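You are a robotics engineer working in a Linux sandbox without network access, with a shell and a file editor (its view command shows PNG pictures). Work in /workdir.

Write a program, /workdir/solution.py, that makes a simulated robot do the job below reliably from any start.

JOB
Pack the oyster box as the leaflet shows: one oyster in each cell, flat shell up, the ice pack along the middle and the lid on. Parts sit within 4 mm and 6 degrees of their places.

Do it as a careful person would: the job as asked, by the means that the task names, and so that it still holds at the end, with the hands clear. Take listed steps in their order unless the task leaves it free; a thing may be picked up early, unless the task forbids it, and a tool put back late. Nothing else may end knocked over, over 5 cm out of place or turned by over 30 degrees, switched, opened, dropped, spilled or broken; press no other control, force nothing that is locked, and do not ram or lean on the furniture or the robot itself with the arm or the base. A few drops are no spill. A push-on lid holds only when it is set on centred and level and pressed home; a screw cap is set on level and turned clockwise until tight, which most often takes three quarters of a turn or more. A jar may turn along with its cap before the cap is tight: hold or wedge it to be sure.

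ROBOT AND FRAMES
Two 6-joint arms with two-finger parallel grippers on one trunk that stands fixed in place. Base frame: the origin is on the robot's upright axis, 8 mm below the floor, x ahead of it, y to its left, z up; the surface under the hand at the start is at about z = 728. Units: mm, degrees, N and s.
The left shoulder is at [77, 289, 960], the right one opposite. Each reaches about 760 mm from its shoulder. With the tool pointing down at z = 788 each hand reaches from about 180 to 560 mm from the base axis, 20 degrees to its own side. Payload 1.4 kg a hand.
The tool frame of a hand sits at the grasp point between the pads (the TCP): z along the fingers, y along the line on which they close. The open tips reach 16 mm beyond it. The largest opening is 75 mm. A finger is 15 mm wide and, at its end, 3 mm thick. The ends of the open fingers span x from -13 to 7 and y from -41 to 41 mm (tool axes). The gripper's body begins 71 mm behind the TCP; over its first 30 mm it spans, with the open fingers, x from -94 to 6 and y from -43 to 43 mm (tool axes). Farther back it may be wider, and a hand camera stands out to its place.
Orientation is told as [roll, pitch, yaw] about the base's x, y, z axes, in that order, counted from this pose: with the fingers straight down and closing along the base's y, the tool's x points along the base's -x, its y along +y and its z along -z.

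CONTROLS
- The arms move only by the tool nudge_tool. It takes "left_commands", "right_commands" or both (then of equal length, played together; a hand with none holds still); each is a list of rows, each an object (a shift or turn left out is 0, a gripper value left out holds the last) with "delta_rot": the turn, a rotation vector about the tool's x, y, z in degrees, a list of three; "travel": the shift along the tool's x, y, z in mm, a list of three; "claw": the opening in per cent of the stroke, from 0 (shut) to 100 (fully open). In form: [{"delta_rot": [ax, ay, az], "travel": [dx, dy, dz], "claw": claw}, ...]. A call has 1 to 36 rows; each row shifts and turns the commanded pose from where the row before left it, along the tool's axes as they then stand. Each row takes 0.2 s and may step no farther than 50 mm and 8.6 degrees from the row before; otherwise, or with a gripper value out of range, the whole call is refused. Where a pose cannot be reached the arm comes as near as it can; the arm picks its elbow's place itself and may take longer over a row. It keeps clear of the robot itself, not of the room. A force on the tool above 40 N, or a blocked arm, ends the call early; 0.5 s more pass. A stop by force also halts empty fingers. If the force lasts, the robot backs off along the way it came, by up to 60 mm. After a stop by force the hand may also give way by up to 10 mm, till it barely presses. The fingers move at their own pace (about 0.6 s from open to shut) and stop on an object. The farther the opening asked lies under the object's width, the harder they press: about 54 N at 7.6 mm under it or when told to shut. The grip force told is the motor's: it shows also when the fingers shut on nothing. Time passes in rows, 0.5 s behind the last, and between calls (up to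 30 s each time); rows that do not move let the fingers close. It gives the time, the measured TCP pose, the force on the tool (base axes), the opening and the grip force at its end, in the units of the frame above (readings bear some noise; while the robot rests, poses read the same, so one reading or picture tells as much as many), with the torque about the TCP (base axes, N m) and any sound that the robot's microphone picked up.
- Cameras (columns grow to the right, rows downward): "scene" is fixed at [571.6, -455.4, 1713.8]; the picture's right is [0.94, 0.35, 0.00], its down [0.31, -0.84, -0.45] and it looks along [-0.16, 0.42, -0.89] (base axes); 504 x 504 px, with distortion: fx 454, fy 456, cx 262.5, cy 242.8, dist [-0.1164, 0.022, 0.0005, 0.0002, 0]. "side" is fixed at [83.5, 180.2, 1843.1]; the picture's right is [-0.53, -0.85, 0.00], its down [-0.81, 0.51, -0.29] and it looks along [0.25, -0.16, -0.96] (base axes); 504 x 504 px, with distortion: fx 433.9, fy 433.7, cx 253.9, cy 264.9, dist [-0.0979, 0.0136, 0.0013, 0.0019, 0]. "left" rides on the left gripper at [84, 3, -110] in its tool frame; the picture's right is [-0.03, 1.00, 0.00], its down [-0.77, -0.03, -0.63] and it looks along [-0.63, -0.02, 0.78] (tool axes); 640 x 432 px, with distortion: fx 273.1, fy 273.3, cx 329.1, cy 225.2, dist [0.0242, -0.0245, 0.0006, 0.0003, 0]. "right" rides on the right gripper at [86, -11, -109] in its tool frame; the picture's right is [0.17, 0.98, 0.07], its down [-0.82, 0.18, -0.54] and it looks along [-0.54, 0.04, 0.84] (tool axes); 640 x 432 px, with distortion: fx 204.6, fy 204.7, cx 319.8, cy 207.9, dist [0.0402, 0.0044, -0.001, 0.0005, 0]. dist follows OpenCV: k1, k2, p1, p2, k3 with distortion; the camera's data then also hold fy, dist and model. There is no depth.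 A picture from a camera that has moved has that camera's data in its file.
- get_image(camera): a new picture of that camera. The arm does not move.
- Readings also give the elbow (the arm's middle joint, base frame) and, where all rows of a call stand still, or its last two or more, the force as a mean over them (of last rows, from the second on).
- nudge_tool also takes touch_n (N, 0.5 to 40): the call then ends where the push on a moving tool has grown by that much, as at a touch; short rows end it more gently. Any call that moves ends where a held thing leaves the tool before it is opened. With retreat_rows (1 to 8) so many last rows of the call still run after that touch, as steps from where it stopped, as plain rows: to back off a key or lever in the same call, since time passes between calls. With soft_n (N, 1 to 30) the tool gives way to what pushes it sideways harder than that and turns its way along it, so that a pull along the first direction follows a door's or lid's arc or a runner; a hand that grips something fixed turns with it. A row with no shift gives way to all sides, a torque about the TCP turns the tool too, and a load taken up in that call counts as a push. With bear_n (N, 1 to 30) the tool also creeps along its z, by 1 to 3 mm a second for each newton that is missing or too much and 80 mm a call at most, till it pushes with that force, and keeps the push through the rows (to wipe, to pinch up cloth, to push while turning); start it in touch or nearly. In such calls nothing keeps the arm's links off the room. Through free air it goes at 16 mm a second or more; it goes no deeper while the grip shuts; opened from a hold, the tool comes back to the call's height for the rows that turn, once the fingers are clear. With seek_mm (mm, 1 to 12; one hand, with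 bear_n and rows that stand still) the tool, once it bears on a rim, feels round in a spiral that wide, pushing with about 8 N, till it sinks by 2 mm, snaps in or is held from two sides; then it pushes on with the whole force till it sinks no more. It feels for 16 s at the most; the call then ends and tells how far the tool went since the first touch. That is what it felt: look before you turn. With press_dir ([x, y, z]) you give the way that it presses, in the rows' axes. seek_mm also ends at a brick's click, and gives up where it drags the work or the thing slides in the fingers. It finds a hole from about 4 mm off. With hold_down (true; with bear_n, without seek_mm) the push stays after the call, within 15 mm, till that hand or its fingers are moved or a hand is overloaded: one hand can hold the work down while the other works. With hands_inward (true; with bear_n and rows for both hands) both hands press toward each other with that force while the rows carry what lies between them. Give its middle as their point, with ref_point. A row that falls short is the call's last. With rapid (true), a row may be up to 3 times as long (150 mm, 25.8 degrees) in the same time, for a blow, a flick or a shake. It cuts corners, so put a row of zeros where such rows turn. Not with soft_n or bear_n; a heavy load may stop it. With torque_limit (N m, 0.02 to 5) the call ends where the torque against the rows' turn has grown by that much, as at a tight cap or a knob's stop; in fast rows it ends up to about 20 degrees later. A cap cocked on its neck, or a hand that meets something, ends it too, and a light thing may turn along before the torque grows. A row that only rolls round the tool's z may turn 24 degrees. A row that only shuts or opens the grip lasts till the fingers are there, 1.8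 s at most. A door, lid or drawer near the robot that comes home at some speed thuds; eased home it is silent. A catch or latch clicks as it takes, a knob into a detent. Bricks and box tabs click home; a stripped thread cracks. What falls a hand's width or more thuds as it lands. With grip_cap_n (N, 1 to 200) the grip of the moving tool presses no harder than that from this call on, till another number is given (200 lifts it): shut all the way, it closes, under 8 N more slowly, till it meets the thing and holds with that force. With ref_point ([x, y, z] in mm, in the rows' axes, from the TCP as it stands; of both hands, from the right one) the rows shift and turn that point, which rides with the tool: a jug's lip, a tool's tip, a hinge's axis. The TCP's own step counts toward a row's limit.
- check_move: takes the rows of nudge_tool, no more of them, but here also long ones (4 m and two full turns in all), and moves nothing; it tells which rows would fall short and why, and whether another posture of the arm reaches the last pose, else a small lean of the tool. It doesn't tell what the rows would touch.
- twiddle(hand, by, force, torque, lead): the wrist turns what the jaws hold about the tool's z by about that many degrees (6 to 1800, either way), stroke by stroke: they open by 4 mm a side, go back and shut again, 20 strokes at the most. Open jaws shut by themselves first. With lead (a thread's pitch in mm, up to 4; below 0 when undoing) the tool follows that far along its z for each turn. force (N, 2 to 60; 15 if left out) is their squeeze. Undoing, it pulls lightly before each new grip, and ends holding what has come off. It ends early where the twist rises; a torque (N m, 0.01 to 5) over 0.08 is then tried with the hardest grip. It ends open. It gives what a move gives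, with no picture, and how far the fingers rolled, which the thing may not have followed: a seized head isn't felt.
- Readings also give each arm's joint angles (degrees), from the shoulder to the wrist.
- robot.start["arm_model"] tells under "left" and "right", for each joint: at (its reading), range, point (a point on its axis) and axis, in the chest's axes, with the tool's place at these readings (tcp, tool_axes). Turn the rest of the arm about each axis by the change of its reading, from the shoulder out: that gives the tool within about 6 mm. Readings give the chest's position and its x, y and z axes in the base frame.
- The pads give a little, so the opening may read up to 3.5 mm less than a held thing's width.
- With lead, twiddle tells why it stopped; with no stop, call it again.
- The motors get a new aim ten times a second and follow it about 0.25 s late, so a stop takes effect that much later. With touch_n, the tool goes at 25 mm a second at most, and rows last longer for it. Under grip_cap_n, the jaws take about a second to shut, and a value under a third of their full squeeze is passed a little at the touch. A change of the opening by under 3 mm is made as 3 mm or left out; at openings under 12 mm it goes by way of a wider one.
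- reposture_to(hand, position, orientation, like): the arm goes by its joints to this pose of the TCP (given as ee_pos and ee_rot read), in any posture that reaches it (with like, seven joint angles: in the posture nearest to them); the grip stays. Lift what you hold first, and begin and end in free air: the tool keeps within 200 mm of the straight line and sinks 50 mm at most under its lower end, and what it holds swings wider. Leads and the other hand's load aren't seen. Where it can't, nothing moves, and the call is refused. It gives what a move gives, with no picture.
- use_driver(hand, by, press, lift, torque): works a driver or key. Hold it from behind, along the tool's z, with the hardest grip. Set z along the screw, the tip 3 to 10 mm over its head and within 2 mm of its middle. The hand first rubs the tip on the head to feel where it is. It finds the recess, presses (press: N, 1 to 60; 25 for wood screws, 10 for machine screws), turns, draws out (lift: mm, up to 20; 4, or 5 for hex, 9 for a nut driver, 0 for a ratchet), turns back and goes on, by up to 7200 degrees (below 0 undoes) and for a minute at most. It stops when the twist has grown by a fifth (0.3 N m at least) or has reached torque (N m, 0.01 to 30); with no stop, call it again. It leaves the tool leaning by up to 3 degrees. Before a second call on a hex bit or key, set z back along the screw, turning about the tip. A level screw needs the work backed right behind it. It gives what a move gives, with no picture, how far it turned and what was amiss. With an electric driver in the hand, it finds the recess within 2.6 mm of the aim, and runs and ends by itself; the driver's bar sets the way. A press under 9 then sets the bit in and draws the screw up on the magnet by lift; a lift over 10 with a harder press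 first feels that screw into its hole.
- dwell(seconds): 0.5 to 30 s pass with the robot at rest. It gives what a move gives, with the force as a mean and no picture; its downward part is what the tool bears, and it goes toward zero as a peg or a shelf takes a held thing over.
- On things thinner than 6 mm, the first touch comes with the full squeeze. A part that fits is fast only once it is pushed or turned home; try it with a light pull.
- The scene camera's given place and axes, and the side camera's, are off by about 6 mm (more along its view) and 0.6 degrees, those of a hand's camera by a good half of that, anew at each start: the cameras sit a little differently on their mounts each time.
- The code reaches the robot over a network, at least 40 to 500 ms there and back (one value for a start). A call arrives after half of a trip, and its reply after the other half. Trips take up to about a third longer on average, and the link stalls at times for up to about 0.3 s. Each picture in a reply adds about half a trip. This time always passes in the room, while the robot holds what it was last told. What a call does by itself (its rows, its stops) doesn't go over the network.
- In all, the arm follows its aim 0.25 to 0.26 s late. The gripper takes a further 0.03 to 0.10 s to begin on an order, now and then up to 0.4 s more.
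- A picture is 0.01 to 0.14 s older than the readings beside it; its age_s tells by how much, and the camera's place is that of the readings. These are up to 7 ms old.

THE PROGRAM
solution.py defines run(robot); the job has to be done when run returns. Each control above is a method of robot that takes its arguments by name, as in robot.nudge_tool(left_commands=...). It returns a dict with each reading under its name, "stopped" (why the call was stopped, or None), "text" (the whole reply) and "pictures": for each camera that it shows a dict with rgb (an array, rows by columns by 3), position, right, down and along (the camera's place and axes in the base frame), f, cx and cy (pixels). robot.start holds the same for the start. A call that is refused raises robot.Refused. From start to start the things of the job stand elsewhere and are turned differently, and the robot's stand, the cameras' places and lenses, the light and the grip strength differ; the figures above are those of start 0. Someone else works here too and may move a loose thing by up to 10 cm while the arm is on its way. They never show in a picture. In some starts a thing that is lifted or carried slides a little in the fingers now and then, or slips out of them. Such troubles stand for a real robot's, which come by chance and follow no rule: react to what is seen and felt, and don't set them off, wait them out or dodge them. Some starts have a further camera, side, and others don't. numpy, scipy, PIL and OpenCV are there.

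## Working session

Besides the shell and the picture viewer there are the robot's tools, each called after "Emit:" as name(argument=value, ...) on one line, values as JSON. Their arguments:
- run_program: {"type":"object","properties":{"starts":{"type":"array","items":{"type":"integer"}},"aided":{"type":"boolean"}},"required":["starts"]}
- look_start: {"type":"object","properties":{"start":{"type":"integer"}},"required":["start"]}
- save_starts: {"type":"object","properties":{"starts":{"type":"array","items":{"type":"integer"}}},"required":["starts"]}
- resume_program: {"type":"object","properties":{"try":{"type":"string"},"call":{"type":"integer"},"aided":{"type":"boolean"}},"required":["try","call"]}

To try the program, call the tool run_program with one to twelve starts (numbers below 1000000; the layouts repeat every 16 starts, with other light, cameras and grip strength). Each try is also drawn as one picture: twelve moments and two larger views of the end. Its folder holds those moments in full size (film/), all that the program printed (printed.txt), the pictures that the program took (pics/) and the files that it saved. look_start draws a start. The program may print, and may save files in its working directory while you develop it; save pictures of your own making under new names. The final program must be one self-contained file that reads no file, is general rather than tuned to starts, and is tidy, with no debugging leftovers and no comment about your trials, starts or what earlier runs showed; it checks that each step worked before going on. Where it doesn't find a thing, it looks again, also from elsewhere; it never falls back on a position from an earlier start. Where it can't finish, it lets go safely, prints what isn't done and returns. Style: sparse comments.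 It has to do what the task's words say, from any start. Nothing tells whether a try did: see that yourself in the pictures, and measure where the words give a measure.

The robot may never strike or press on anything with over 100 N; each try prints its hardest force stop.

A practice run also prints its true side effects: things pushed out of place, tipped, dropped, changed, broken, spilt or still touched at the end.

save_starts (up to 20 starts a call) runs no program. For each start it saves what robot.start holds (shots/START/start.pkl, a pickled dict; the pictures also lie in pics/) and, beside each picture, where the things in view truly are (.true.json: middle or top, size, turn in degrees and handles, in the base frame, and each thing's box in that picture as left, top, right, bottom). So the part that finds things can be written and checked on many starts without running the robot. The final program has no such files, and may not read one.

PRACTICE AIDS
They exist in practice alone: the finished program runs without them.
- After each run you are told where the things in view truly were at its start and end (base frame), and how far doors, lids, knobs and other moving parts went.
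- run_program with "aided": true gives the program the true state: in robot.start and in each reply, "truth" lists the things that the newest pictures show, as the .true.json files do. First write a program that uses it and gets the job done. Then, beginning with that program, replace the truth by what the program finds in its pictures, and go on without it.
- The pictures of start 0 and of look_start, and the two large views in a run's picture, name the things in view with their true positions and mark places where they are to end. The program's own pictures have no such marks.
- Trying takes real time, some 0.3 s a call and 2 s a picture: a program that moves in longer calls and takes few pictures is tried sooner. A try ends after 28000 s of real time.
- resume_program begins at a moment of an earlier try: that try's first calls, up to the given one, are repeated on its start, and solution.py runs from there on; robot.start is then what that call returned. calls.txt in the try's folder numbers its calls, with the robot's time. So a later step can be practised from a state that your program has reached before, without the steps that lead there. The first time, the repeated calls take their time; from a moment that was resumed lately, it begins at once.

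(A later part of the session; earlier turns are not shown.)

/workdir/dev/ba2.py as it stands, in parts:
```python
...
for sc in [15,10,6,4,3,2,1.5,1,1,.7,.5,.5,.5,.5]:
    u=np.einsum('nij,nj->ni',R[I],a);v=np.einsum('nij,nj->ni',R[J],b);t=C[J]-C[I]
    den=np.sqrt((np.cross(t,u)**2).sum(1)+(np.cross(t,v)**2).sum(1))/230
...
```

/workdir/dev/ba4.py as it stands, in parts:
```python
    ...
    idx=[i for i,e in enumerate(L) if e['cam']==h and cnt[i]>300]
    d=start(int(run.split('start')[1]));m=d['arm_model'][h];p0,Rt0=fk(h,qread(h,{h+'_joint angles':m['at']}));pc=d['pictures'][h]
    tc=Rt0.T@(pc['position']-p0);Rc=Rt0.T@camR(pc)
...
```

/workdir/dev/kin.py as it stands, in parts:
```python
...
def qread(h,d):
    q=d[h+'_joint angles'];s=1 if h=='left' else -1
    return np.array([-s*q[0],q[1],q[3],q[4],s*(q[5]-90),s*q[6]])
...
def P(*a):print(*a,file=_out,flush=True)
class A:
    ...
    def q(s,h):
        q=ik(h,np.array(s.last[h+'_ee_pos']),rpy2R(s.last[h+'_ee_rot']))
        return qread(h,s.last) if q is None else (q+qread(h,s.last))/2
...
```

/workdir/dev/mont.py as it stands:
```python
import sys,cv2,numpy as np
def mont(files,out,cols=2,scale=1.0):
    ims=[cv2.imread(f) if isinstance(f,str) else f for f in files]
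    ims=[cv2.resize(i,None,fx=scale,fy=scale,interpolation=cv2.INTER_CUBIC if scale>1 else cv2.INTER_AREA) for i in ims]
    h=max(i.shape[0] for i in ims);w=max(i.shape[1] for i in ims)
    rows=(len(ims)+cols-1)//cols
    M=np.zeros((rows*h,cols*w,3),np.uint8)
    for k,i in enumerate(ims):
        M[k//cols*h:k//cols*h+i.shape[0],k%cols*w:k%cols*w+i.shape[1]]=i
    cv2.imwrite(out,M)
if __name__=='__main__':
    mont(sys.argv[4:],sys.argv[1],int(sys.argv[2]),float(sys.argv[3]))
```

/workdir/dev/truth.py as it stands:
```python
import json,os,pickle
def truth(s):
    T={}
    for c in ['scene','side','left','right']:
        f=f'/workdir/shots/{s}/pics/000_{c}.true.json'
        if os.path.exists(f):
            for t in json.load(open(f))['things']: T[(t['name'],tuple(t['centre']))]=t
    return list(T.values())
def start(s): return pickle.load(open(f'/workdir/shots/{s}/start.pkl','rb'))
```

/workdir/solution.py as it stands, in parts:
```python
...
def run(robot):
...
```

View /workdir/v/a.png

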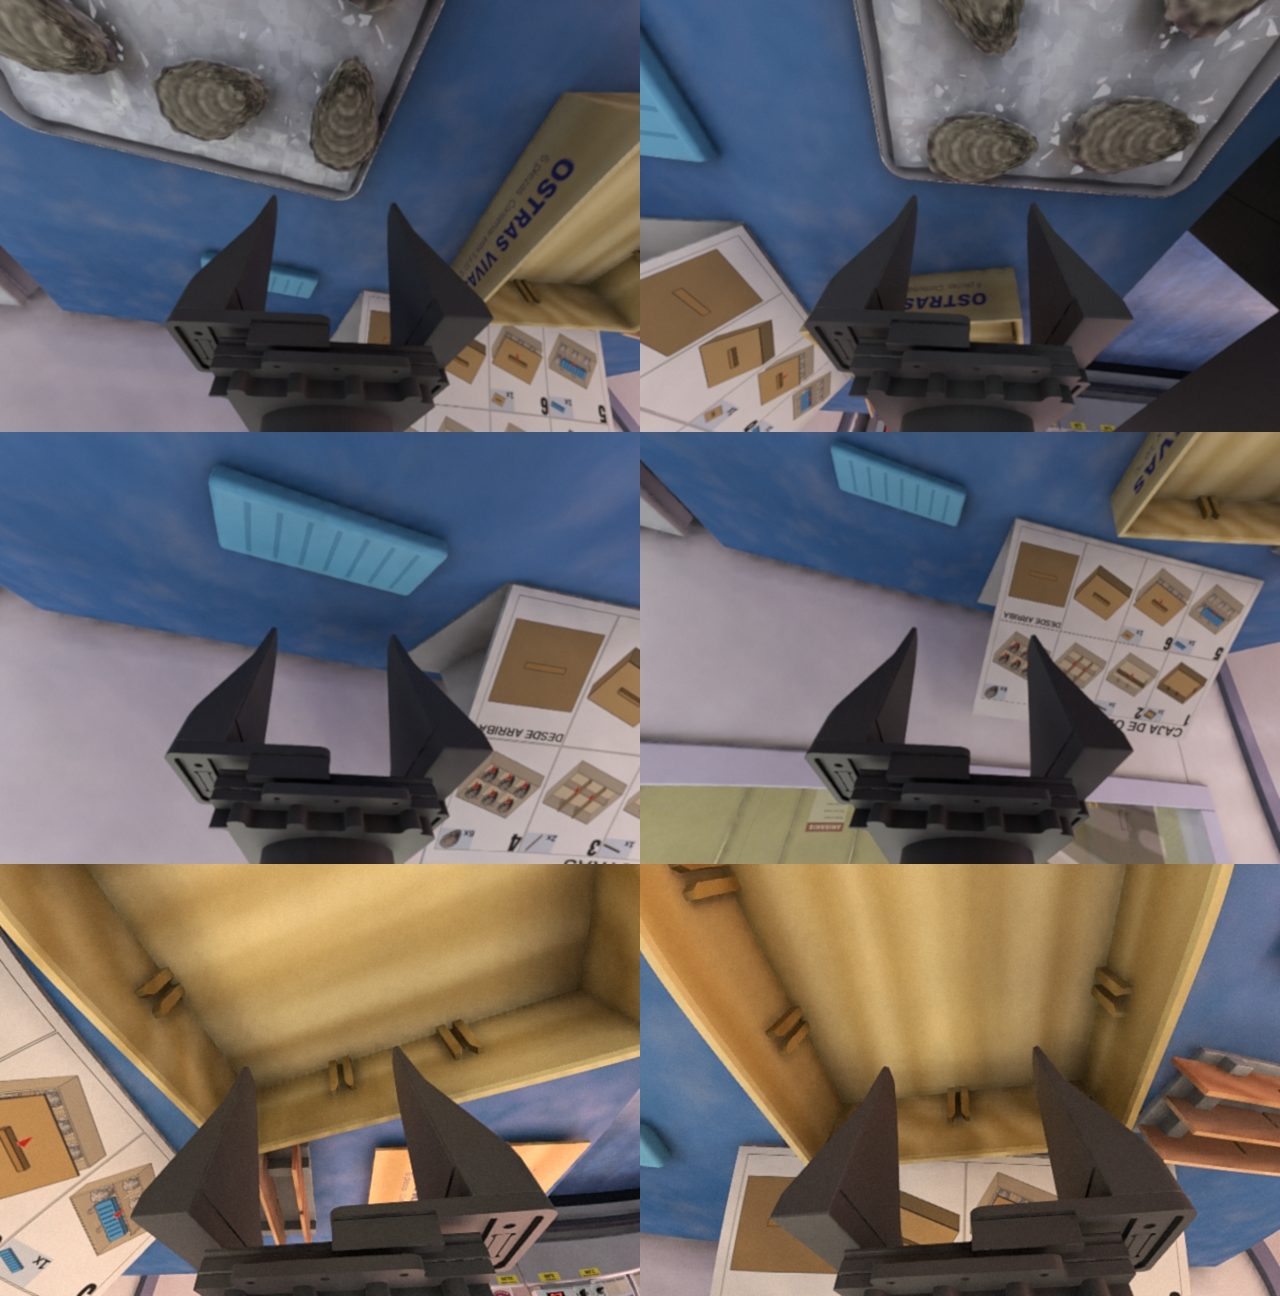

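View /workdir/v/b.png

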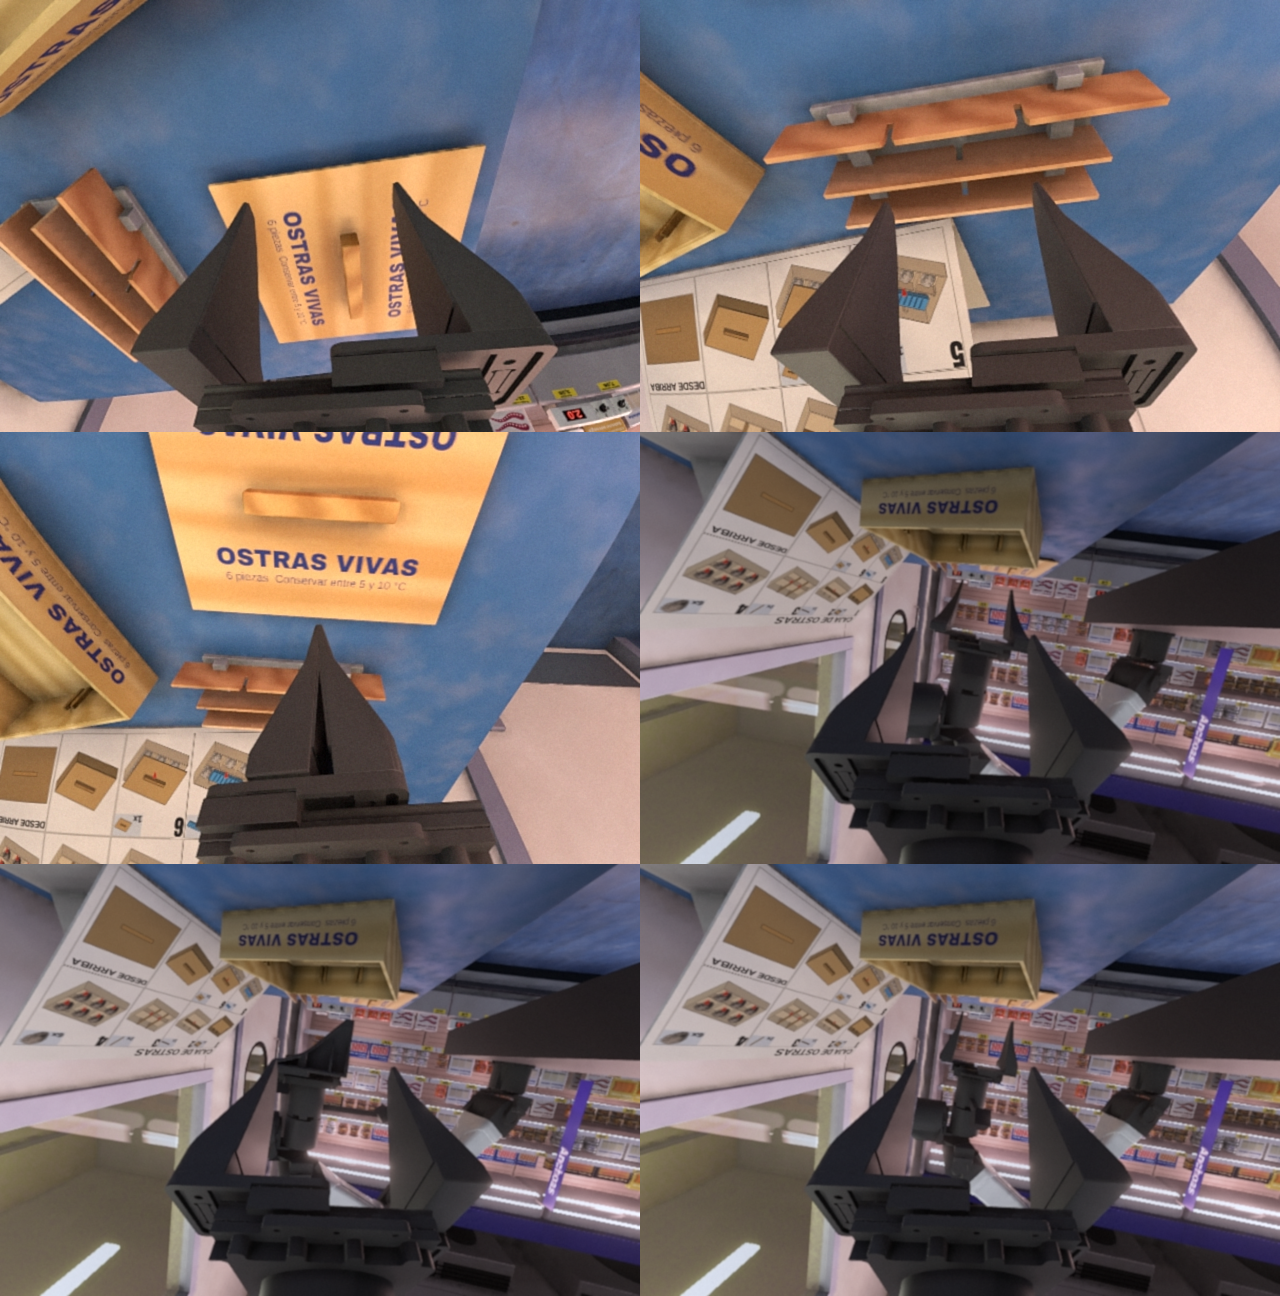

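```bash
cd /workdir; mkdir -p src; cat > src/01_base.py <<'E'
"""Packs the oyster box: long divider, short dividers, six oysters, ice pack, lid.

Poses are 4 x 4 matrices in the base frame; lengths are in mm and angles in degrees.
"""
import itertools
from functools import lru_cache

import cv2
import numpy as np
from scipy.ndimage import gaussian_filter1d, maximum_filter1d
from scipy.spatial import ConvexHull
from scipy.spatial.transform import Rotation

DEG = np.pi / 180
UP = np.array([0.0, 0.0, 1.0])


class Trouble(Exception):
    """A step did not work out; the things have to be looked at afresh."""


# ---------------------------------------------------------------- geometry

def shift(x=0.0, y=0.0, z=0.0):
    pose = np.eye(4)
    pose[:3, 3] = x, y, z
    return pose


def turn_x(angle):
    c, s = np.cos(angle * DEG), np.sin(angle * DEG)
    return np.array([[1, 0, 0, 0], [0, c, -s, 0], [0, s, c, 0], [0, 0, 0, 1]])


def turn_y(angle):
    c, s = np.cos(angle * DEG), np.sin(angle * DEG)
    return np.array([[c, 0, s, 0], [0, 1, 0, 0], [-s, 0, c, 0], [0, 0, 0, 1]])


def turn_z(angle):
    c, s = np.cos(angle * DEG), np.sin(angle * DEG)
    return np.array([[c, -s, 0, 0], [s, c, 0, 0], [0, 0, 1, 0], [0, 0, 0, 1]])


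def inverse(pose):
    out = np.eye(4)
    out[:3, :3] = pose[:3, :3].T
    out[:3, 3] = -pose[:3, 3] @ pose[:3, :3]
    return out


def apply(pose, points):
    return np.asarray(points, float) @ pose[:3, :3].T + pose[:3, 3]


def from_twist(twist):
    pose = shift(*twist[:3])
    pose[:3, :3] = cv2.Rodrigues(np.asarray(twist[3:], float) * DEG)[0]
    return pose


def to_twist(pose):
    return np.r_[pose[:3, 3], Rotation.from_matrix(pose[:3, :3]).as_rotvec() / DEG]


def difference(a, b):
    """Distance and angle between two poses."""
    cosine = (np.sum(a[:3, :3] * b[:3, :3]) - 1) / 2
    return np.linalg.norm(a[:3, 3] - b[:3, 3]), np.arccos(min(1, max(-1, cosine))) / DEG


def between(a, b, length, angle):
    """Poses on the straight way from a (left out) to b, in steps of at most this size."""
    twist = to_twist(inverse(a) @ b)
    count = int(max(np.linalg.norm(twist[:3]) / length, np.linalg.norm(twist[3:]) / angle)) + 1
    return [a @ from_twist(twist * (k + 1) / count) for k in range(count)]


def yaw_of(pose):
    return np.arctan2(pose[1, 0], pose[0, 0]) / DEG


def tilt_of(pose):
    return np.arccos(min(1, max(-1, pose[2, 2]))) / DEG


def wrap(angle, period=360):
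    return (angle + period / 2) % period - period / 2


def unit(vectors):
    return vectors / np.maximum(np.linalg.norm(vectors, axis=-1, keepdims=True), 1e-9)


def cuboid(x, y, z):
    """Corners of a box; each side is given as a span or as a half length."""
    return np.array(list(itertools.product(*[(-s, s) if np.isscalar(s) else s for s in (x, y, z)])), float)


def prism(outline, half_thickness):
    return np.array([(x, y, z) for x, z in outline for y in (-half_thickness, half_thickness)], float)


class Shape:
    """A solid made of convex pieces, with sample points along its edges."""

    def __init__(self, pieces, spacing=4.0):
        self.planes, self.starts, corners, samples = [], [], [], []
        for piece in pieces:
            hull = ConvexHull(piece)
            corners.append(hull.points[hull.vertices])
            self.starts.append(len(self.planes))
            self.planes.extend(np.unique(hull.equations.round(5), axis=0))
            for face, (simplex, neighbours) in enumerate(zip(hull.simplices, hull.neighbors)):
                for k, other in enumerate(neighbours):
                    n1, n2 = hull.equations[face, :3], hull.equations[other, :3]
                    if other < face or n1 @ n2 > 0.99999:
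                        continue
                    a, b = hull.points[np.delete(simplex, k)]
                    count = max(1, round(np.linalg.norm(b - a) / spacing))
                    samples += [(a + (b - a) * (i + 0.5) / count, unit(b - a), n1, n2) for i in range(count)]
        self.planes, self.pieces, self.corners = np.array(self.planes), corners, np.vstack(corners)
        points, tangents, n1, n2 = np.array(samples).transpose(1, 0, 2)
        cosine = np.sum(n1 * n2, 1)[:, None]
        real = np.ones(len(points), bool)
        if len(pieces) > 1:
            for a, b in ((n1, n2), (n2, n1)):
                real &= self.distance(points + 0.5 * unit(b - cosine * a) - 0.001 * a) > 0
        self.points, self.tangents, self.faces = points[real], tangents[real], (n1[real], n2[real])
        self.sharp = cosine[real, 0] < 0.6
        self.surface = np.vstack([self.corners, self.points])
        self.low, self.high = self.corners.min(0), self.corners.max(0)
        self.middle = (self.low + self.high) / 2
        self.radius = np.linalg.norm(self.corners - self.middle, axis=1).max()

    def distance(self, points):
        """Lower bound of the distance to the solid; negative inside."""
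        height = points @ self.planes[:, :3].T + self.planes[:, 3]
        return np.maximum.reduceat(height, self.starts, axis=1).min(1)

    def hides(self, eye, points):
        rays = points - eye
        hidden = np.zeros(len(points), bool)
        near = np.linalg.norm(np.cross(unit(rays), self.middle - eye), axis=1) < self.radius
        if near.any():
            rate = rays[near] @ self.planes[:, :3].T + 1e-9
            when = -(self.planes[:, :3] @ eye + self.planes[:, 3] + 0.05) / rate
            enter = np.maximum.reduceat(np.where(rate < 0, when, 0), self.starts, axis=1)
            leave = np.minimum.reduceat(np.where(rate > 0, when, 1), self.starts, axis=1)
            hidden[near] = (np.maximum(enter, 0) < np.minimum(leave, 1)).any(1)
        return hidden


# ---------------------------------------------------------------- arm kinematics

DOWN = np.diag([-1.0, 1.0, -1.0, 1.0])
SHOULDER = {"left": shift(60, 300, 960), "right": shift(60, -300, 960)}
UPPER_ARM, FOREARM, WRIST_DROP = 264.0, (245.0, 60.0), 74.0
FLANGE_TO_TOOL = shift(-44, 0, -166.3) @ DOWN
JOINT_LOW = np.array([-140, -80, 20, -87, -87, -117.0])
JOINT_HIGH = np.array([140, 115, 170, 87, 87, 117.0])
MOTOR_GAIN = np.array([80, 80, 80, 10, 10, 10]) * DEG
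STICTION = np.array([0.45, 1.25, 1.2, 0.85, 1.0, 0.95])
STROKE = 75.0


def link_poses(side, q):
    """Frames of the upper arm, forearm, wrist, flange and tool."""
    upper = SHOULDER[side] @ turn_z(q[0]) @ shift(20) @ turn_y(q[1])
    fore = upper @ shift(z=UPPER_ARM) @ turn_y(q[2] - 90)
    wrist = fore @ shift(FOREARM[0], 0, FOREARM[1]) @ turn_y(q[3] - 90)
    flange = wrist @ shift(z=-WRIST_DROP) @ turn_x(q[4])
    return upper, fore, wrist, flange, flange @ turn_z(q[5]) @ FLANGE_TO_TOOL


def forward(side, q):
    return link_poses(side, q)[-1]


def backward(side, pose):
    """Joint angles for a tool pose, or None if it is too far away."""
    flange = inverse(SHOULDER[side]) @ pose @ inverse(FLANGE_TO_TOOL)
    heading = np.arctan2(flange[1, 3], flange[0, 3]) / DEG
    m = turn_z(-heading) @ flange
    pitch = np.arctan2(m[0, 2], m[2, 2])
    out, up = m[0, 3] + WRIST_DROP * np.sin(pitch) - 20, m[2, 3] + WRIST_DROP * np.cos(pitch)
    fore = np.hypot(*FOREARM)
    cosine = (out ** 2 + up ** 2 - UPPER_ARM ** 2 - fore ** 2) / (2 * UPPER_ARM * fore)
    if abs(cosine) > 1 or abs(m[1, 2]) > 1:
        return None
    bend = np.arccos(cosine)
    shoulder = (np.arctan2(out, up) - np.arctan2(fore * np.sin(bend), UPPER_ARM + fore * cosine)) / DEG
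    elbow = (bend + np.arctan2(FOREARM[1], FOREARM[0])) / DEG
    return np.array([heading, shoulder, elbow, pitch / DEG + 180 - shoulder - elbow,
                     -np.arcsin(m[1, 2]) / DEG, np.arctan2(m[1, 0], m[1, 1]) / DEG])


def within_limits(q, margin=0.0):
    return q is not None and bool(np.all(q > JOINT_LOW + margin) and np.all(q < JOINT_HIGH - margin))


def gravity_torque(q):
    shoulder, fore, pitch, roll = np.array([q[1], q[1] + q[2] - 14, q[1] + q[2] + q[3] - 180, q[4]]) * DEG
    wrist = (0.9 + 0.6 * np.cos(roll)) * np.sin(pitch) - 0.1 * np.cos(pitch)
    elbow = wrist - 4.9 * np.sin(fore)
    return np.array([0, elbow - 8.4 * np.sin(shoulder), elbow, wrist, 0.6 * np.sin(roll) * np.cos(pitch), 0])


# Rows: joint zero errors, give per N m, error at the shoulder, error at the tool.
ERROR_MEAN = np.array([[0] * 6, [0.32, 0.045, 0.03, 0.55, 0.6, 0.55], [0] * 6, [0] * 6])
ERROR_SPREAD = np.array([[1, 0.7, 0.7, 3, 1.5, 3], [0.08, 0.03, 0.04, 0.15, 0.2, 0.15],
                         [12, 8, 12, 0.15, 0.15, 0.1], [5, 3, 5, 0.3, 0.3, 0.3]])


def true_pose(side, errors, q, lag):
    """Where the hand really is when the motors read q and trail their aim by lag."""
    torque = gravity_torque(q) + MOTOR_GAIN * lag
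    base = SHOULDER[side] @ from_twist(errors[2]) @ inverse(SHOULDER[side])
    return base @ forward(side, q + errors[0] - errors[1] * torque) @ from_twist(errors[3])
E
cat > src/03_view.py <<'E'


# ---------------------------------------------------------------- pictures

def camera_pose(picture):
    pose = shift(*picture["position"])
    pose[:3, :3] = Rotation.from_matrix(np.c_[picture["right"], picture["down"], picture["along"]]).as_matrix()
    return pose


def sample(image, pixels):
    """Bilinear values of an image at (column, row) positions of any shape."""
    flat = pixels.reshape(-1, 2).astype(np.float32)
    padded = np.zeros((len(flat) // 1024 + 1, 1024, 2), np.float32)
    padded.reshape(-1, 2)[:len(flat)] = flat
    values = cv2.remap(image, padded, None, cv2.INTER_LINEAR, borderMode=cv2.BORDER_REPLICATE)
    return values.reshape((-1,) + image.shape[2:])[:len(flat)].reshape(pixels.shape[:-1] + image.shape[2:])


class View:
    """A picture with its camera, and the robot's links as they stood when it was taken."""

    def __init__(self, name, picture):
        self.name, self.rgb, self.pose = name, np.ascontiguousarray(picture["rgb"]), camera_pose(picture)
        self.focal = np.array([picture["f"], picture.get("fy", picture["f"])])
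        self.centre = np.array([picture["cx"], picture["cy"]])
        self.distortion = np.array(picture.get("dist", [0.0] * 5), float)
        self.size = np.array(self.rgb.shape[1::-1])
        self.q = self.lag = None
        self.links = []

    @property
    def eye(self):
        return self.pose[:3, 3]

    def project(self, points):
        local = (points - self.eye) @ self.pose[:3, :3]
        depth = np.maximum(local[..., 2], 1e-3)
        x, y = np.clip(local[..., 0] / depth, -9, 9), np.clip(local[..., 1] / depth, -9, 9)
        k1, k2, p1, p2, k3 = self.distortion
        r2 = np.minimum(x * x + y * y, 3.0)
        gain = 1 + r2 * (k1 + r2 * (k2 + r2 * k3))
        return np.stack([x * gain + 2 * p1 * x * y + p2 * (r2 + 2 * x * x),
                         y * gain + 2 * p2 * x * y + p1 * (r2 + 2 * y * y)], -1) * self.focal + self.centre

    def rays(self, pixels):
        """Unit directions in the camera's own axes."""
        matrix = np.array([[self.focal[0], 0, self.centre[0]], [0, self.focal[1], self.centre[1]], [0, 0, 1]])
        flat = cv2.undistortPointsIter(np.array(pixels, float).reshape(-1, 1, 2), matrix, self.distortion,
                                       None, None, (3, 30, 1e-6)).reshape(-1, 2)
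        return unit(np.c_[flat, np.ones(len(flat))])

    def contains(self, pixels, margin=3):
        wide = np.linalg.norm((pixels - self.centre) / self.focal, axis=-1) > 1.5
        return np.all((pixels > margin) & (pixels < self.size - 1 - margin), axis=-1) & ~wide

    def sees(self, points, parts=()):
        seen = self.contains(self.project(points))
        for shape, pose in self.links + [(part.shape, part.pose) for part in parts]:
            if seen.any():
                back = inverse(pose)
                seen[seen] = ~shape.hides(apply(back, self.eye), apply(back, points[seen]))
        return seen

    def slopes(self, points, normals):
        """How far each point's picture moves along its normal per mm of the point."""
        here = self.project(points)
        return np.stack([np.sum((self.project(points + 0.1 * e) - here) * normals, 1) * 10 for e in np.eye(3)], 1)
E
cd dev; python3 - <<'E'
import pickle,cv2,numpy as np
from mont import mont
L=[e for e in pickle.load(open('../runs/006_start6/log.pkl','rb')) if 'cam' in e]
g=lambda im:(255*(im/255.)**.6).astype(np.uint8)
a=[cv2.resize(g(L[i]['pic']['rgb'][135:305,x:x+140,::-1]),None,fx=3,fy=3,interpolation=cv2.INTER_CUBIC) for i,x in ((50,260),(51,262))]
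s=cv2.imread('../shots/3/pics/000_scene.png')[35:205,155:295]
b=[cv2.resize(L[i]['pic']['rgb'][y:y+100,x:x+140,::-1],None,fx=3,fy=3,interpolation=cv2.INTER_CUBIC) for i,x,y in ((25,140,50),(26,425,85),(26,270,95))]
M=np.vstack([np.hstack(a+[cv2.resize(g(s),None,fx=3,fy=3,interpolation=cv2.INTER_CUBIC)]),np.hstack(b)])
cv2.imwrite('../v/a.png',M)
E
```

```text
(no output)
```

View /workdir/v/a.png

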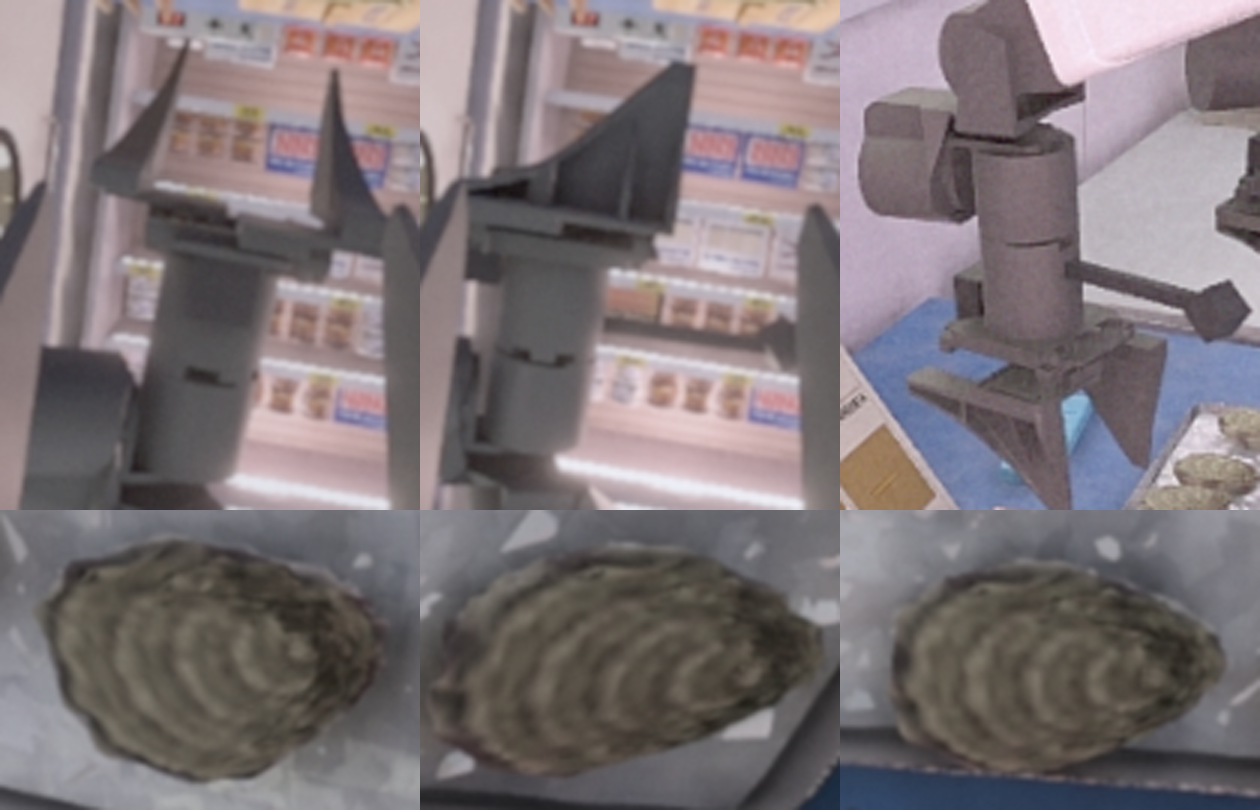

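```bash
cd /workdir; ls src dev
cat > dev/geo0.py <<'E'
import pickle,sys,os
for f in('01_base','03_view'):exec(open(f'/workdir/src/{f}.py').read())
np.set_printoptions(precision=2,suppress=True,linewidth=200)
from truth import start,truth
from kin import qread
def load(run,log='log.pkl'):
    s=int(run.split('start')[1]);d=start(s)
    mount={h:inverse(forward(h,qread(h,{h+'_joint angles':d['arm_model'][h]['at']})))@camera_pose(d['pictures'][h]) for h in SHOULDER}
    V=[]
    for e in pickle.load(open(f'/workdir/runs/{run}/{log}','rb')):
        if 'cam' not in e:continue
        v=View(e['cam'],e['pic']);v.e=e
        if v.name in mount:
            v.q=backward(v.name,v.pose@inverse(mount[v.name]));v.lag=np.clip(e['qc'][v.name]-v.q,-1.5*STICTION,1.5*STICTION)
        V.append(v)
    return V,mount
def matches(V):
    sift=cv2.SIFT_create(contrastThreshold=.02,enable_precise_upscale=True);F=[];masks={}
    for h in SHOULDER:
        S=np.array([v.rgb.max(2) for v in V if v.name==h]);m=(np.percentile(S,70,axis=0)<100).astype(np.uint8)
        masks[h]=1-cv2.dilate(m,np.ones((21,21)));masks[h][330:]=0
    for v in V:
        k,d=sift.detectAndCompute(cv2.cvtColor(v.rgb,cv2.COLOR_RGB2GRAY),masks[v.name]);d=np.sqrt(d/d.sum(1,keepdims=True))
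        F.append((v.rays([x.pt for x in k]),d))
    M=[]
    for i in range(len(V)):
        for j in range(i):
            if np.linalg.norm(V[i].eye-V[j].eye)<20:continue
            S=F[i][1]@F[j][1].T;ar=np.arange(len(S));o=S.argmax(1);s1=S[ar,o];mut=S.argmax(0)[o]==ar;S[ar,o]=0
            g=((1-s1)<.64*(1-S.max(1)))&mut
            if g.sum()<12:continue
            a=F[i][0][g];b=F[j][0][o[g]]
            E,m=cv2.findEssentialMat(a[:,:2]/a[:,2:],b[:,:2]/b[:,2:],np.eye(3),cv2.USAC_FAST,.99,1/230,300)
            if m is None or m.sum()<12:continue
            m=m[:,0]>0;M.append((np.full(m.sum(),i),np.full(m.sum(),j),a[m],b[m]))
    return [np.concatenate(x) for x in zip(*M)]
def calib(V,mount,free=(.3,.06)):
    import scipy.sparse as sp
    I,J,a,b=matches(V);n=len(V);hs=list(SHOULDER)
    sig=np.r_[ERROR_SPREAD.ravel(),ERROR_SPREAD.ravel(),np.tile(np.repeat(free,3),n)];x=np.zeros(len(sig))
    def pose(k,x):
        v=V[k];o=hs.index(v.name)*24
        return true_pose(v.name,ERROR_MEAN+x[o:o+24].reshape(4,6),v.q,v.lag)@mount[v.name]@from_twist(x[48+6*k:54+6*k])
    for sc in [20,12,8,4,2,1,.7,.5,.5,.5]:
        T=np.array([pose(k,x) for k in range(n)]);G=np.zeros((6*n,len(x)))
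        for k in range(n):
            o=hs.index(V[k].name)*24
            for c in list(range(o,o+24))+list(range(48+6*k,54+6*k)):
                y=x.copy();y[c]+=.01;P=pose(k,y);M=P[:3,:3]@T[k,:3,:3].T
                G[6*k:6*k+6,c]=np.r_[P[:3,3]-T[k,:3,3],M[2,1],M[0,2],M[1,0]]*100
        R=T[:,:3,:3];C=T[:,:3,3]
        u=np.einsum('nij,nj->ni',R[I],a);v=np.einsum('nij,nj->ni',R[J],b);t=C[J]-C[I]
        den=np.sqrt((np.cross(t,u)**2).sum(1)+(np.cross(t,v)**2).sum(1))/230
        r=(t*np.cross(u,v)).sum(1)/den
        jt=np.cross(u,v)/den[:,None]-r[:,None]*t/(t*t).sum(1)[:,None]
        Jm=np.c_[-jt,np.cross(u,np.cross(v,t))/den[:,None],jt,np.cross(v,np.cross(t,u))/den[:,None]]
        w=1/(1+(r/sc)**2)/max(sc,.5)/2
        cols=np.c_[I[:,None]*6+np.arange(6),J[:,None]*6+np.arange(6)]
        S=sp.csr_matrix(((Jm*w[:,None]).ravel(),(np.repeat(np.arange(len(r)),12),cols.ravel())),shape=(len(r),6*n))
        x-=np.linalg.solve(G.T@(S.T@S).toarray()@G+np.diag(sig**-2.),G.T@(S.T@(r*w))+x/sig**2)
    print(len(r),np.median(abs(r)));print(x[:48].reshape(8,6),x[48:].reshape(-1,6).std(0))
    for k in range(n):V[k].pose=pose(k,x)
    return {h:ERROR_MEAN+x[24*i:24*i+24].reshape(4,6) for i,h in enumerate(hs)}
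def draw(v,edges,sc=1,col=(0,255,0),im=None):
    if im is None: im=cv2.resize(v.rgb[...,::-1],None,fx=sc,fy=sc,interpolation=cv2.INTER_CUBIC).copy()
    for p in v.project(edges):
        if v.contains(p):cv2.circle(im,tuple(((p+.5)*sc*16-8).astype(int)),10,col,-1,cv2.LINE_AA,4)
    return im
def tri(obs):
    A=np.zeros((3,3));b=np.zeros(3)
    for v,px in obs:
        d=v.pose[:3,:3]@v.rays([px])[0];M=np.eye(3)-np.outer(d,d);A+=M;b+=M@v.eye
    return np.linalg.solve(A,b)
def rect(v,T,xr,yr,res):
    X,Y=np.meshgrid(np.arange(xr[0],xr[1],res),np.arange(yr[1],yr[0],-res))
    px=v.project(apply(T,np.stack([X,Y,0*X],-1)));im=sample(v.rgb,px)[...,::-1].copy();im[~v.contains(px,0)]=0
    return im
def ticks(im,xr,yr,res,st=10):
    for x in range(int(np.ceil(xr[0]/st))*st,int(xr[1]),st):
        for y in range(int(np.ceil(yr[0]/st))*st,int(yr[1]),st):
            p=(int(round((x-xr[0])/res)),int(round((yr[1]-y)/res)));cv2.circle(im,p,1,(0,255,0),-1)
            if x-st<xr[0]:cv2.putText(im,str(y),(1,p[1]-2),0,.35,(255,255,255))
        cv2.putText(im,str(x),(p[0]-6,10),0,.35,(255,255,255))
    return im
if __name__=='__main__':
    V,mount=load(sys.argv[1]);err=calib([v for v in V if v.q is not None],mount)
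    pickle.dump(([v.pose for v in V],err),open(f'/tmp/c_{sys.argv[1]}.pkl','wb'))
def loadc(run):
    V,mount=load(run);P,err=pickle.load(open(f'/tmp/c_{run}.pkl','rb'))
    for v,p in zip(V,P):v.pose=p
    return V,mount,err
E
cd dev; export OMP_NUM_THREADS=1 OPENBLAS_NUM_THREADS=1; time python3 geo0.py 006_start6; python3 - <<'E'
from geo0 import *
V,mount,err=loadc('006_start6')
B=shift(437,142,711.6)@turn_z(7)
S=Shape([cuboid(119.2,100,(0,63.8))],6)
from mont import mont
Ld=Shape([cuboid(119.2,100,(4,8))],6)
mont([draw(V[i],np.r_[apply(B,S.points),apply(shift(378,481,711.6)@turn_z(78),Ld.points)]) for i in (2,4,8,14)],'../v/a.png',2,.9)
E
```

```text
dev:
ba.py
ba2.py
ba3.py
ba4.py
base.py
kin.py
mont.py
truth.py

src:
01_base.py
03_view.py
14693 0.27863930993789043
[[-0.08  0.57 -0.25  1.22  0.1   0.92]
 [-0.02 -0.    0.01 -0.01  0.    0.01]
 [ 6.71 -0.72 -1.97 -0.04  0.01 -0.  ]
 [ 1.91  2.19  3.41 -0.06 -0.18 -0.03]
 [ 0.57  0.68 -0.43 -1.82 -1.73  4.37]
 [ 0.02 -0.   -0.    0.    0.06 -0.05]
 [-6.71  0.72  1.97  0.04 -0.01  0.01]
 [ 5.5   2.96  0.45 -0.06 -0.06 -0.07]] [0.13 0.17 0.07 0.04 0.03 0.02]
real	0m15.501s
user	0m15.569s
sys	0m0.856s
```

View /workdir/v/a.png

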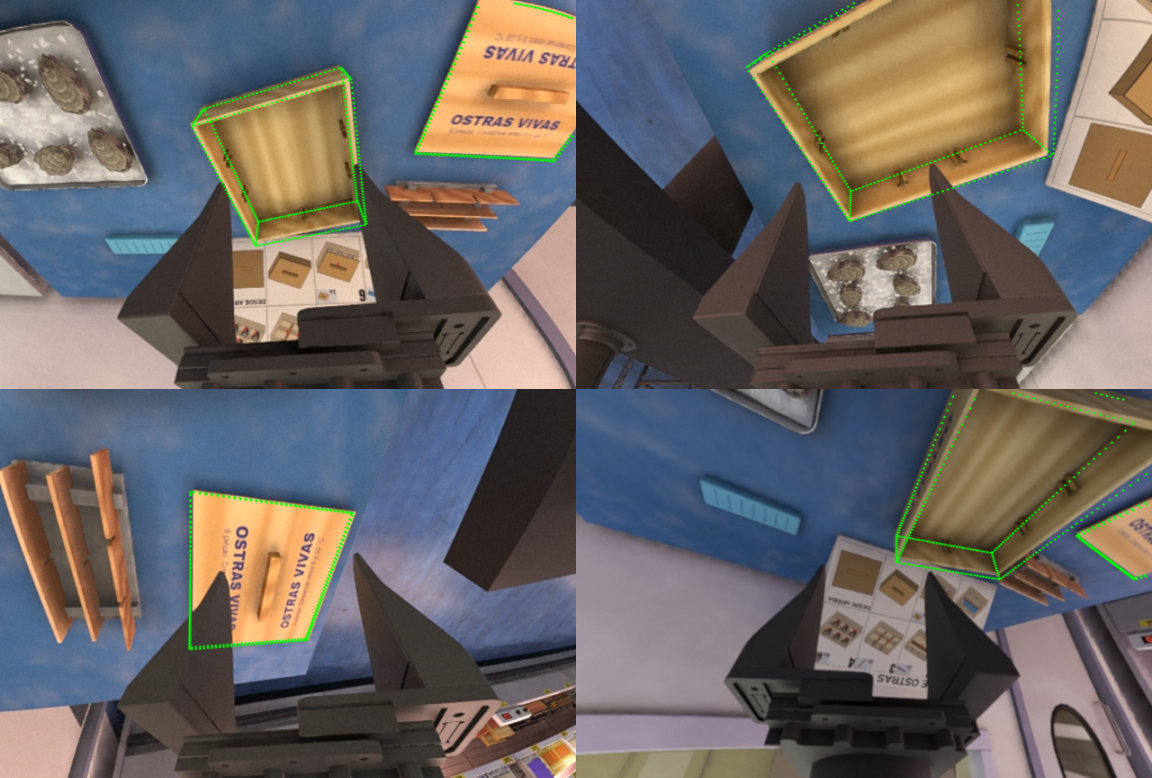

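```bash
cd /workdir; cat > src/04_fit.py <<'E'


# ---------------------------------------------------------------- fitting shapes to edges

class Edges:
    """The visible edge points of a part in a view, each with the strongest colour steps across it."""

    def __init__(self, view, part, scene, reach):
        shape = part.shape
        toward = unit(apply(inverse(part.pose), view.eye) - shape.points)
        first, second = (np.sum(toward * normal, 1) for normal in shape.faces)
        outline = first * second < 0
        chosen = np.flatnonzero(outline | (shape.sharp & (first > 0.05) & (second > 0.05)))
        lifted = apply(part.pose, shape.points[chosen] + 0.6 * toward[chosen])
        chosen = chosen[view.sees(lifted, [part] + [other for other in scene if other is not part])]
        self.view, self.part, self.local, self.outline = view, part, shape.points[chosen], outline[chosen]
        self.points = apply(part.pose, self.local)
        self.pixels = view.project(self.points)
        along = view.project(apply(part.pose, self.local + shape.tangents[chosen])) - self.pixels
        self.length = np.clip(np.linalg.norm(along, axis=1), 0, 1.5)
        along = unit(along)
        outward = view.project(apply(part.pose, self.local + sum(n[chosen] for n in shape.faces))) - self.pixels
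        normals = along[:, ::-1] * [1, -1]
        self.normals = normals * np.where(np.sum(normals * outward, 1) < 0, -1, 1)[:, None]
        self.slopes = view.slopes(self.points, self.normals)

        half = int(np.clip(reach * np.linalg.norm(self.slopes, axis=1).max(initial=0), 2, 40)) + 3
        steps = np.arange(-half, half + 0.1, 0.5)
        grid = self.pixels[:, None] + steps[:, None] * self.normals[:, None]
        image = view.rgb.astype(np.float32)
        colour = sum(sample(image, grid + k * along[:, None]) for k in (-1.5, -0.5, 0.5, 1.5)) / 4
        change = np.linalg.norm(gaussian_filter1d(colour, 1.2, axis=1, order=1), axis=2)
        change *= 200 / (colour.max(2) + 60)
        before, after = np.roll(change, 1, 1), np.roll(change, -1, 1)
        peak = (change > before) & (change >= after) & view.contains(grid) & (np.abs(steps) <= half - 2)
        likeness = part.likeness(colour)
        inner, outer = np.roll(likeness, 3, 1), np.roll(likeness, -3, 1)
        fitting = np.where(self.outline[:, None], inner * np.clip(0.5 + inner - outer, 0, 1), 0.5 * inner * outer)
        strength = peak * fitting * change ** 2 / (change ** 2 + 16)
        best = np.argsort(-strength, 1)[:, :5]
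        refined = steps + 0.25 * (after - before) / np.maximum(2 * change - before - after, 1e-6) * peak
        self.offsets, self.weights = np.take_along_axis(refined, best, 1), np.take_along_axis(strength, best, 1)

    def jacobian(self, frame):
        """Pixels along the normals per unit of a twist in this frame."""
        slopes = self.slopes @ frame[:3, :3]
        return np.c_[slopes, np.cross(apply(inverse(frame), self.points), slopes) * DEG]

    def nearest(self, width):
        return nearest_steps(self.offsets, self.weights, np.zeros(len(self.offsets)), width)


def nearest_steps(offsets, weights, moved, width):
    votes = weights * np.exp(-0.5 * ((offsets - moved[..., None]) / width) ** 2)
    return offsets[np.arange(len(offsets)), votes.argmax(-1)], votes.max(-1)


def best_twist(edges, frame, spread, guess, tries):
    """The twist in a frame that puts the most edge points on colour steps, given a prior around guess."""
    jacobian = np.vstack([e.jacobian(frame) for e in edges]) * spread
    offsets, weights = np.vstack([e.offsets for e in edges]), np.vstack([e.weights * e.length[:, None] for e in edges])
    centre = guess / spread
    x = np.zeros((tries, 6))
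    x[1:] = centre + np.random.default_rng(0).normal(size=(tries - 1, 6))
    widest = max(1.5, 0.4 * np.sqrt(np.mean(np.sum(jacobian ** 2, 1)))) if tries > 1 else 1.2
    for width in np.geomspace(widest, 0.7, 8):
        target, votes = nearest_steps(offsets, weights, x @ jacobian.T, width)
        weighted = jacobian.T * (votes / width ** 2)[:, None]
        x = np.linalg.solve(weighted @ jacobian + np.eye(6), weighted @ target[..., None] + centre[:, None])[..., 0]
    votes = nearest_steps(offsets, weights, x @ jacobian.T, 0.9)[1]
    return x[np.argmax(votes.sum(1) - 0.7 * np.sum((x - centre) ** 2, 1))] * spread


def support(edges, width=1.2):
    """The share of the visible outline that lies on a colour step, and that outline's length in points."""
    votes = np.concatenate([e.nearest(width)[1][e.outline] for e in edges])
    length = np.concatenate([e.length[e.outline] for e in edges])
    return float(np.minimum(2.5 * votes, 1) @ length / max(length.sum(), 1e-6)), float(length.sum())


def align(part, views, scene, spread, tries=40):
    """Moves the part onto its edges in the views; spread is the doubt about its pose, in its own axes."""
    spread, prior = np.array(spread, float), part.pose
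    reach = 2.5 * (spread[:3].max() + spread[3:].max() * DEG * part.shape.radius * 0.7)
    for count, distance in ((tries, reach), (1, 3), (1, 2)):
        edges = [Edges(view, part, scene, distance) for view in views]
        if sum(len(e.points) for e in edges) < 8:
            return 0.0, 0.0
        part.pose = part.pose @ from_twist(
            best_twist(edges, part.pose, spread, to_twist(inverse(part.pose) @ prior), count))
    return support([Edges(view, part, scene, 2) for view in views])


def register(view, parts, scene, spread, tries=30):
    """Corrects the view's camera pose so that parts of known pose lie on their edges."""
    spread, prior = np.repeat(spread, 3).astype(float), view.pose
    reach = 2.5 * (spread[0] + spread[3] * DEG * np.linalg.norm(parts[0].pose[:3, 3] - view.eye))
    for count, distance in ((tries, reach), (1, 3)):
        edges = [Edges(view, part, scene, distance) for part in parts]
        if sum(len(e.points) for e in edges) < 20:
            return 0.0, 0.0
        twist = best_twist(edges, view.pose, spread, to_twist(inverse(prior) @ view.pose), count)
        view.pose = view.pose @ inverse(from_twist(twist))
    return support(edges)
E
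cat > dev/geo1.py <<'E'
from geo0 import *
exec(open('/workdir/src/04_fit.py').read())
def wood(c): return np.clip(((c[...,0]-c[...,2])/(c[...,0]+c[...,2]+10)+.05)/.25,0,1)
class Part:
    def __init__(s,shape,pose,lk=wood):s.shape=shape;s.pose=pose;s.likeness=lk
from mont import mont
E
cd dev; export OMP_NUM_THREADS=1 OPENBLAS_NUM_THREADS=1; python3 - <<'E'
from geo1 import *
import time
V,mount,err=loadc('006_start6')
H=[v for v in V[2:46]]
grip=Shape([cuboid((-94,9),(36,70),(-100,17)),cuboid((-94,9),(-70,-36),(-100,17)),cuboid((-94,9),50,(-150,-58))])
for v in H:v.links=[(grip,v.pose@inverse(mount[v.name]))]
for L in(236,237.5,239,240.5):
    s=L/250
    b=Part(Shape([cuboid(125*s,104.7*s,(0,67*s))]),shift(437,142,711.6)@turn_z(7))
    t=time.time();print(L,align(b,H,[],[4,4,3,.2,.2,1],10),b.pose[:3,3],yaw_of(b.pose),tilt_of(b.pose),time.time()-t)
s=238.4/250;b.shape=Shape([cuboid(125*s,104.7*s,(0,67*s))]);align(b,H,[],[1,1,1,.2,.2,1],1)
G=shift(*(np.array([437,142,711.6])-b.pose[:3,3]))
for v in V[2:]:v.pose=G@v.pose
B=G@b.pose;pickle.dump((G,B),open('/tmp/g6.pkl','wb'))
ims=[]
for i,T in((35,B@shift(107,0,0)@turn_z(-90)),(36,B@shift(107,0,0)@turn_z(-90)),(34,B@shift(-38,88,0)),(34,B@shift(38,88,0))):
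    ims.append(ticks(rect(V[i],T@turn_x(90),(-25,25),(-5,70),.17),(-25,25),(-5,70),.17))
A=np.hstack(ims)
T=shift(542,415,711.6)@turn_z(-102)@shift(0,-1.8,0)@turn_x(90)
i1=ticks(rect(V[42],T,(-120,120),(-20,60),.2035),(-120,120),(-20,60),.2035)
T=shift(574,408,711.6)@turn_z(-102)@shift(0,0,19.5)
i2=ticks(rect(V[8],T,(-120,120),(-50,50),.2035),(-120,120),(-50,50),.2035)
cv2.imwrite('../v/a.png',np.vstack([A[:,:1180],i1[:,:1180],i2[:,:1180]]))
E
```

```text
236 (0.7427598663908114, 3303.7638722360725) [432.95 140.28 706.98] 6.881153968197678 0.636460886415991 0.35979533195495605
237.5 (0.8612405835522379, 3318.1477619075317) [433.74 139.72 706.36] 6.89383096442369 0.678158584354753 0.35260915756225586
239 (0.9746930422493846, 3348.978866825303) [434.34 139.29 705.51] 6.8858914619546 0.8866095556668446 0.3568763732910156
240.5 (0.9430631474457533, 3346.360408436718) [434.58 139.23 704.94] 6.88588218806076 1.1784381741998518 0.3620617389678955
```

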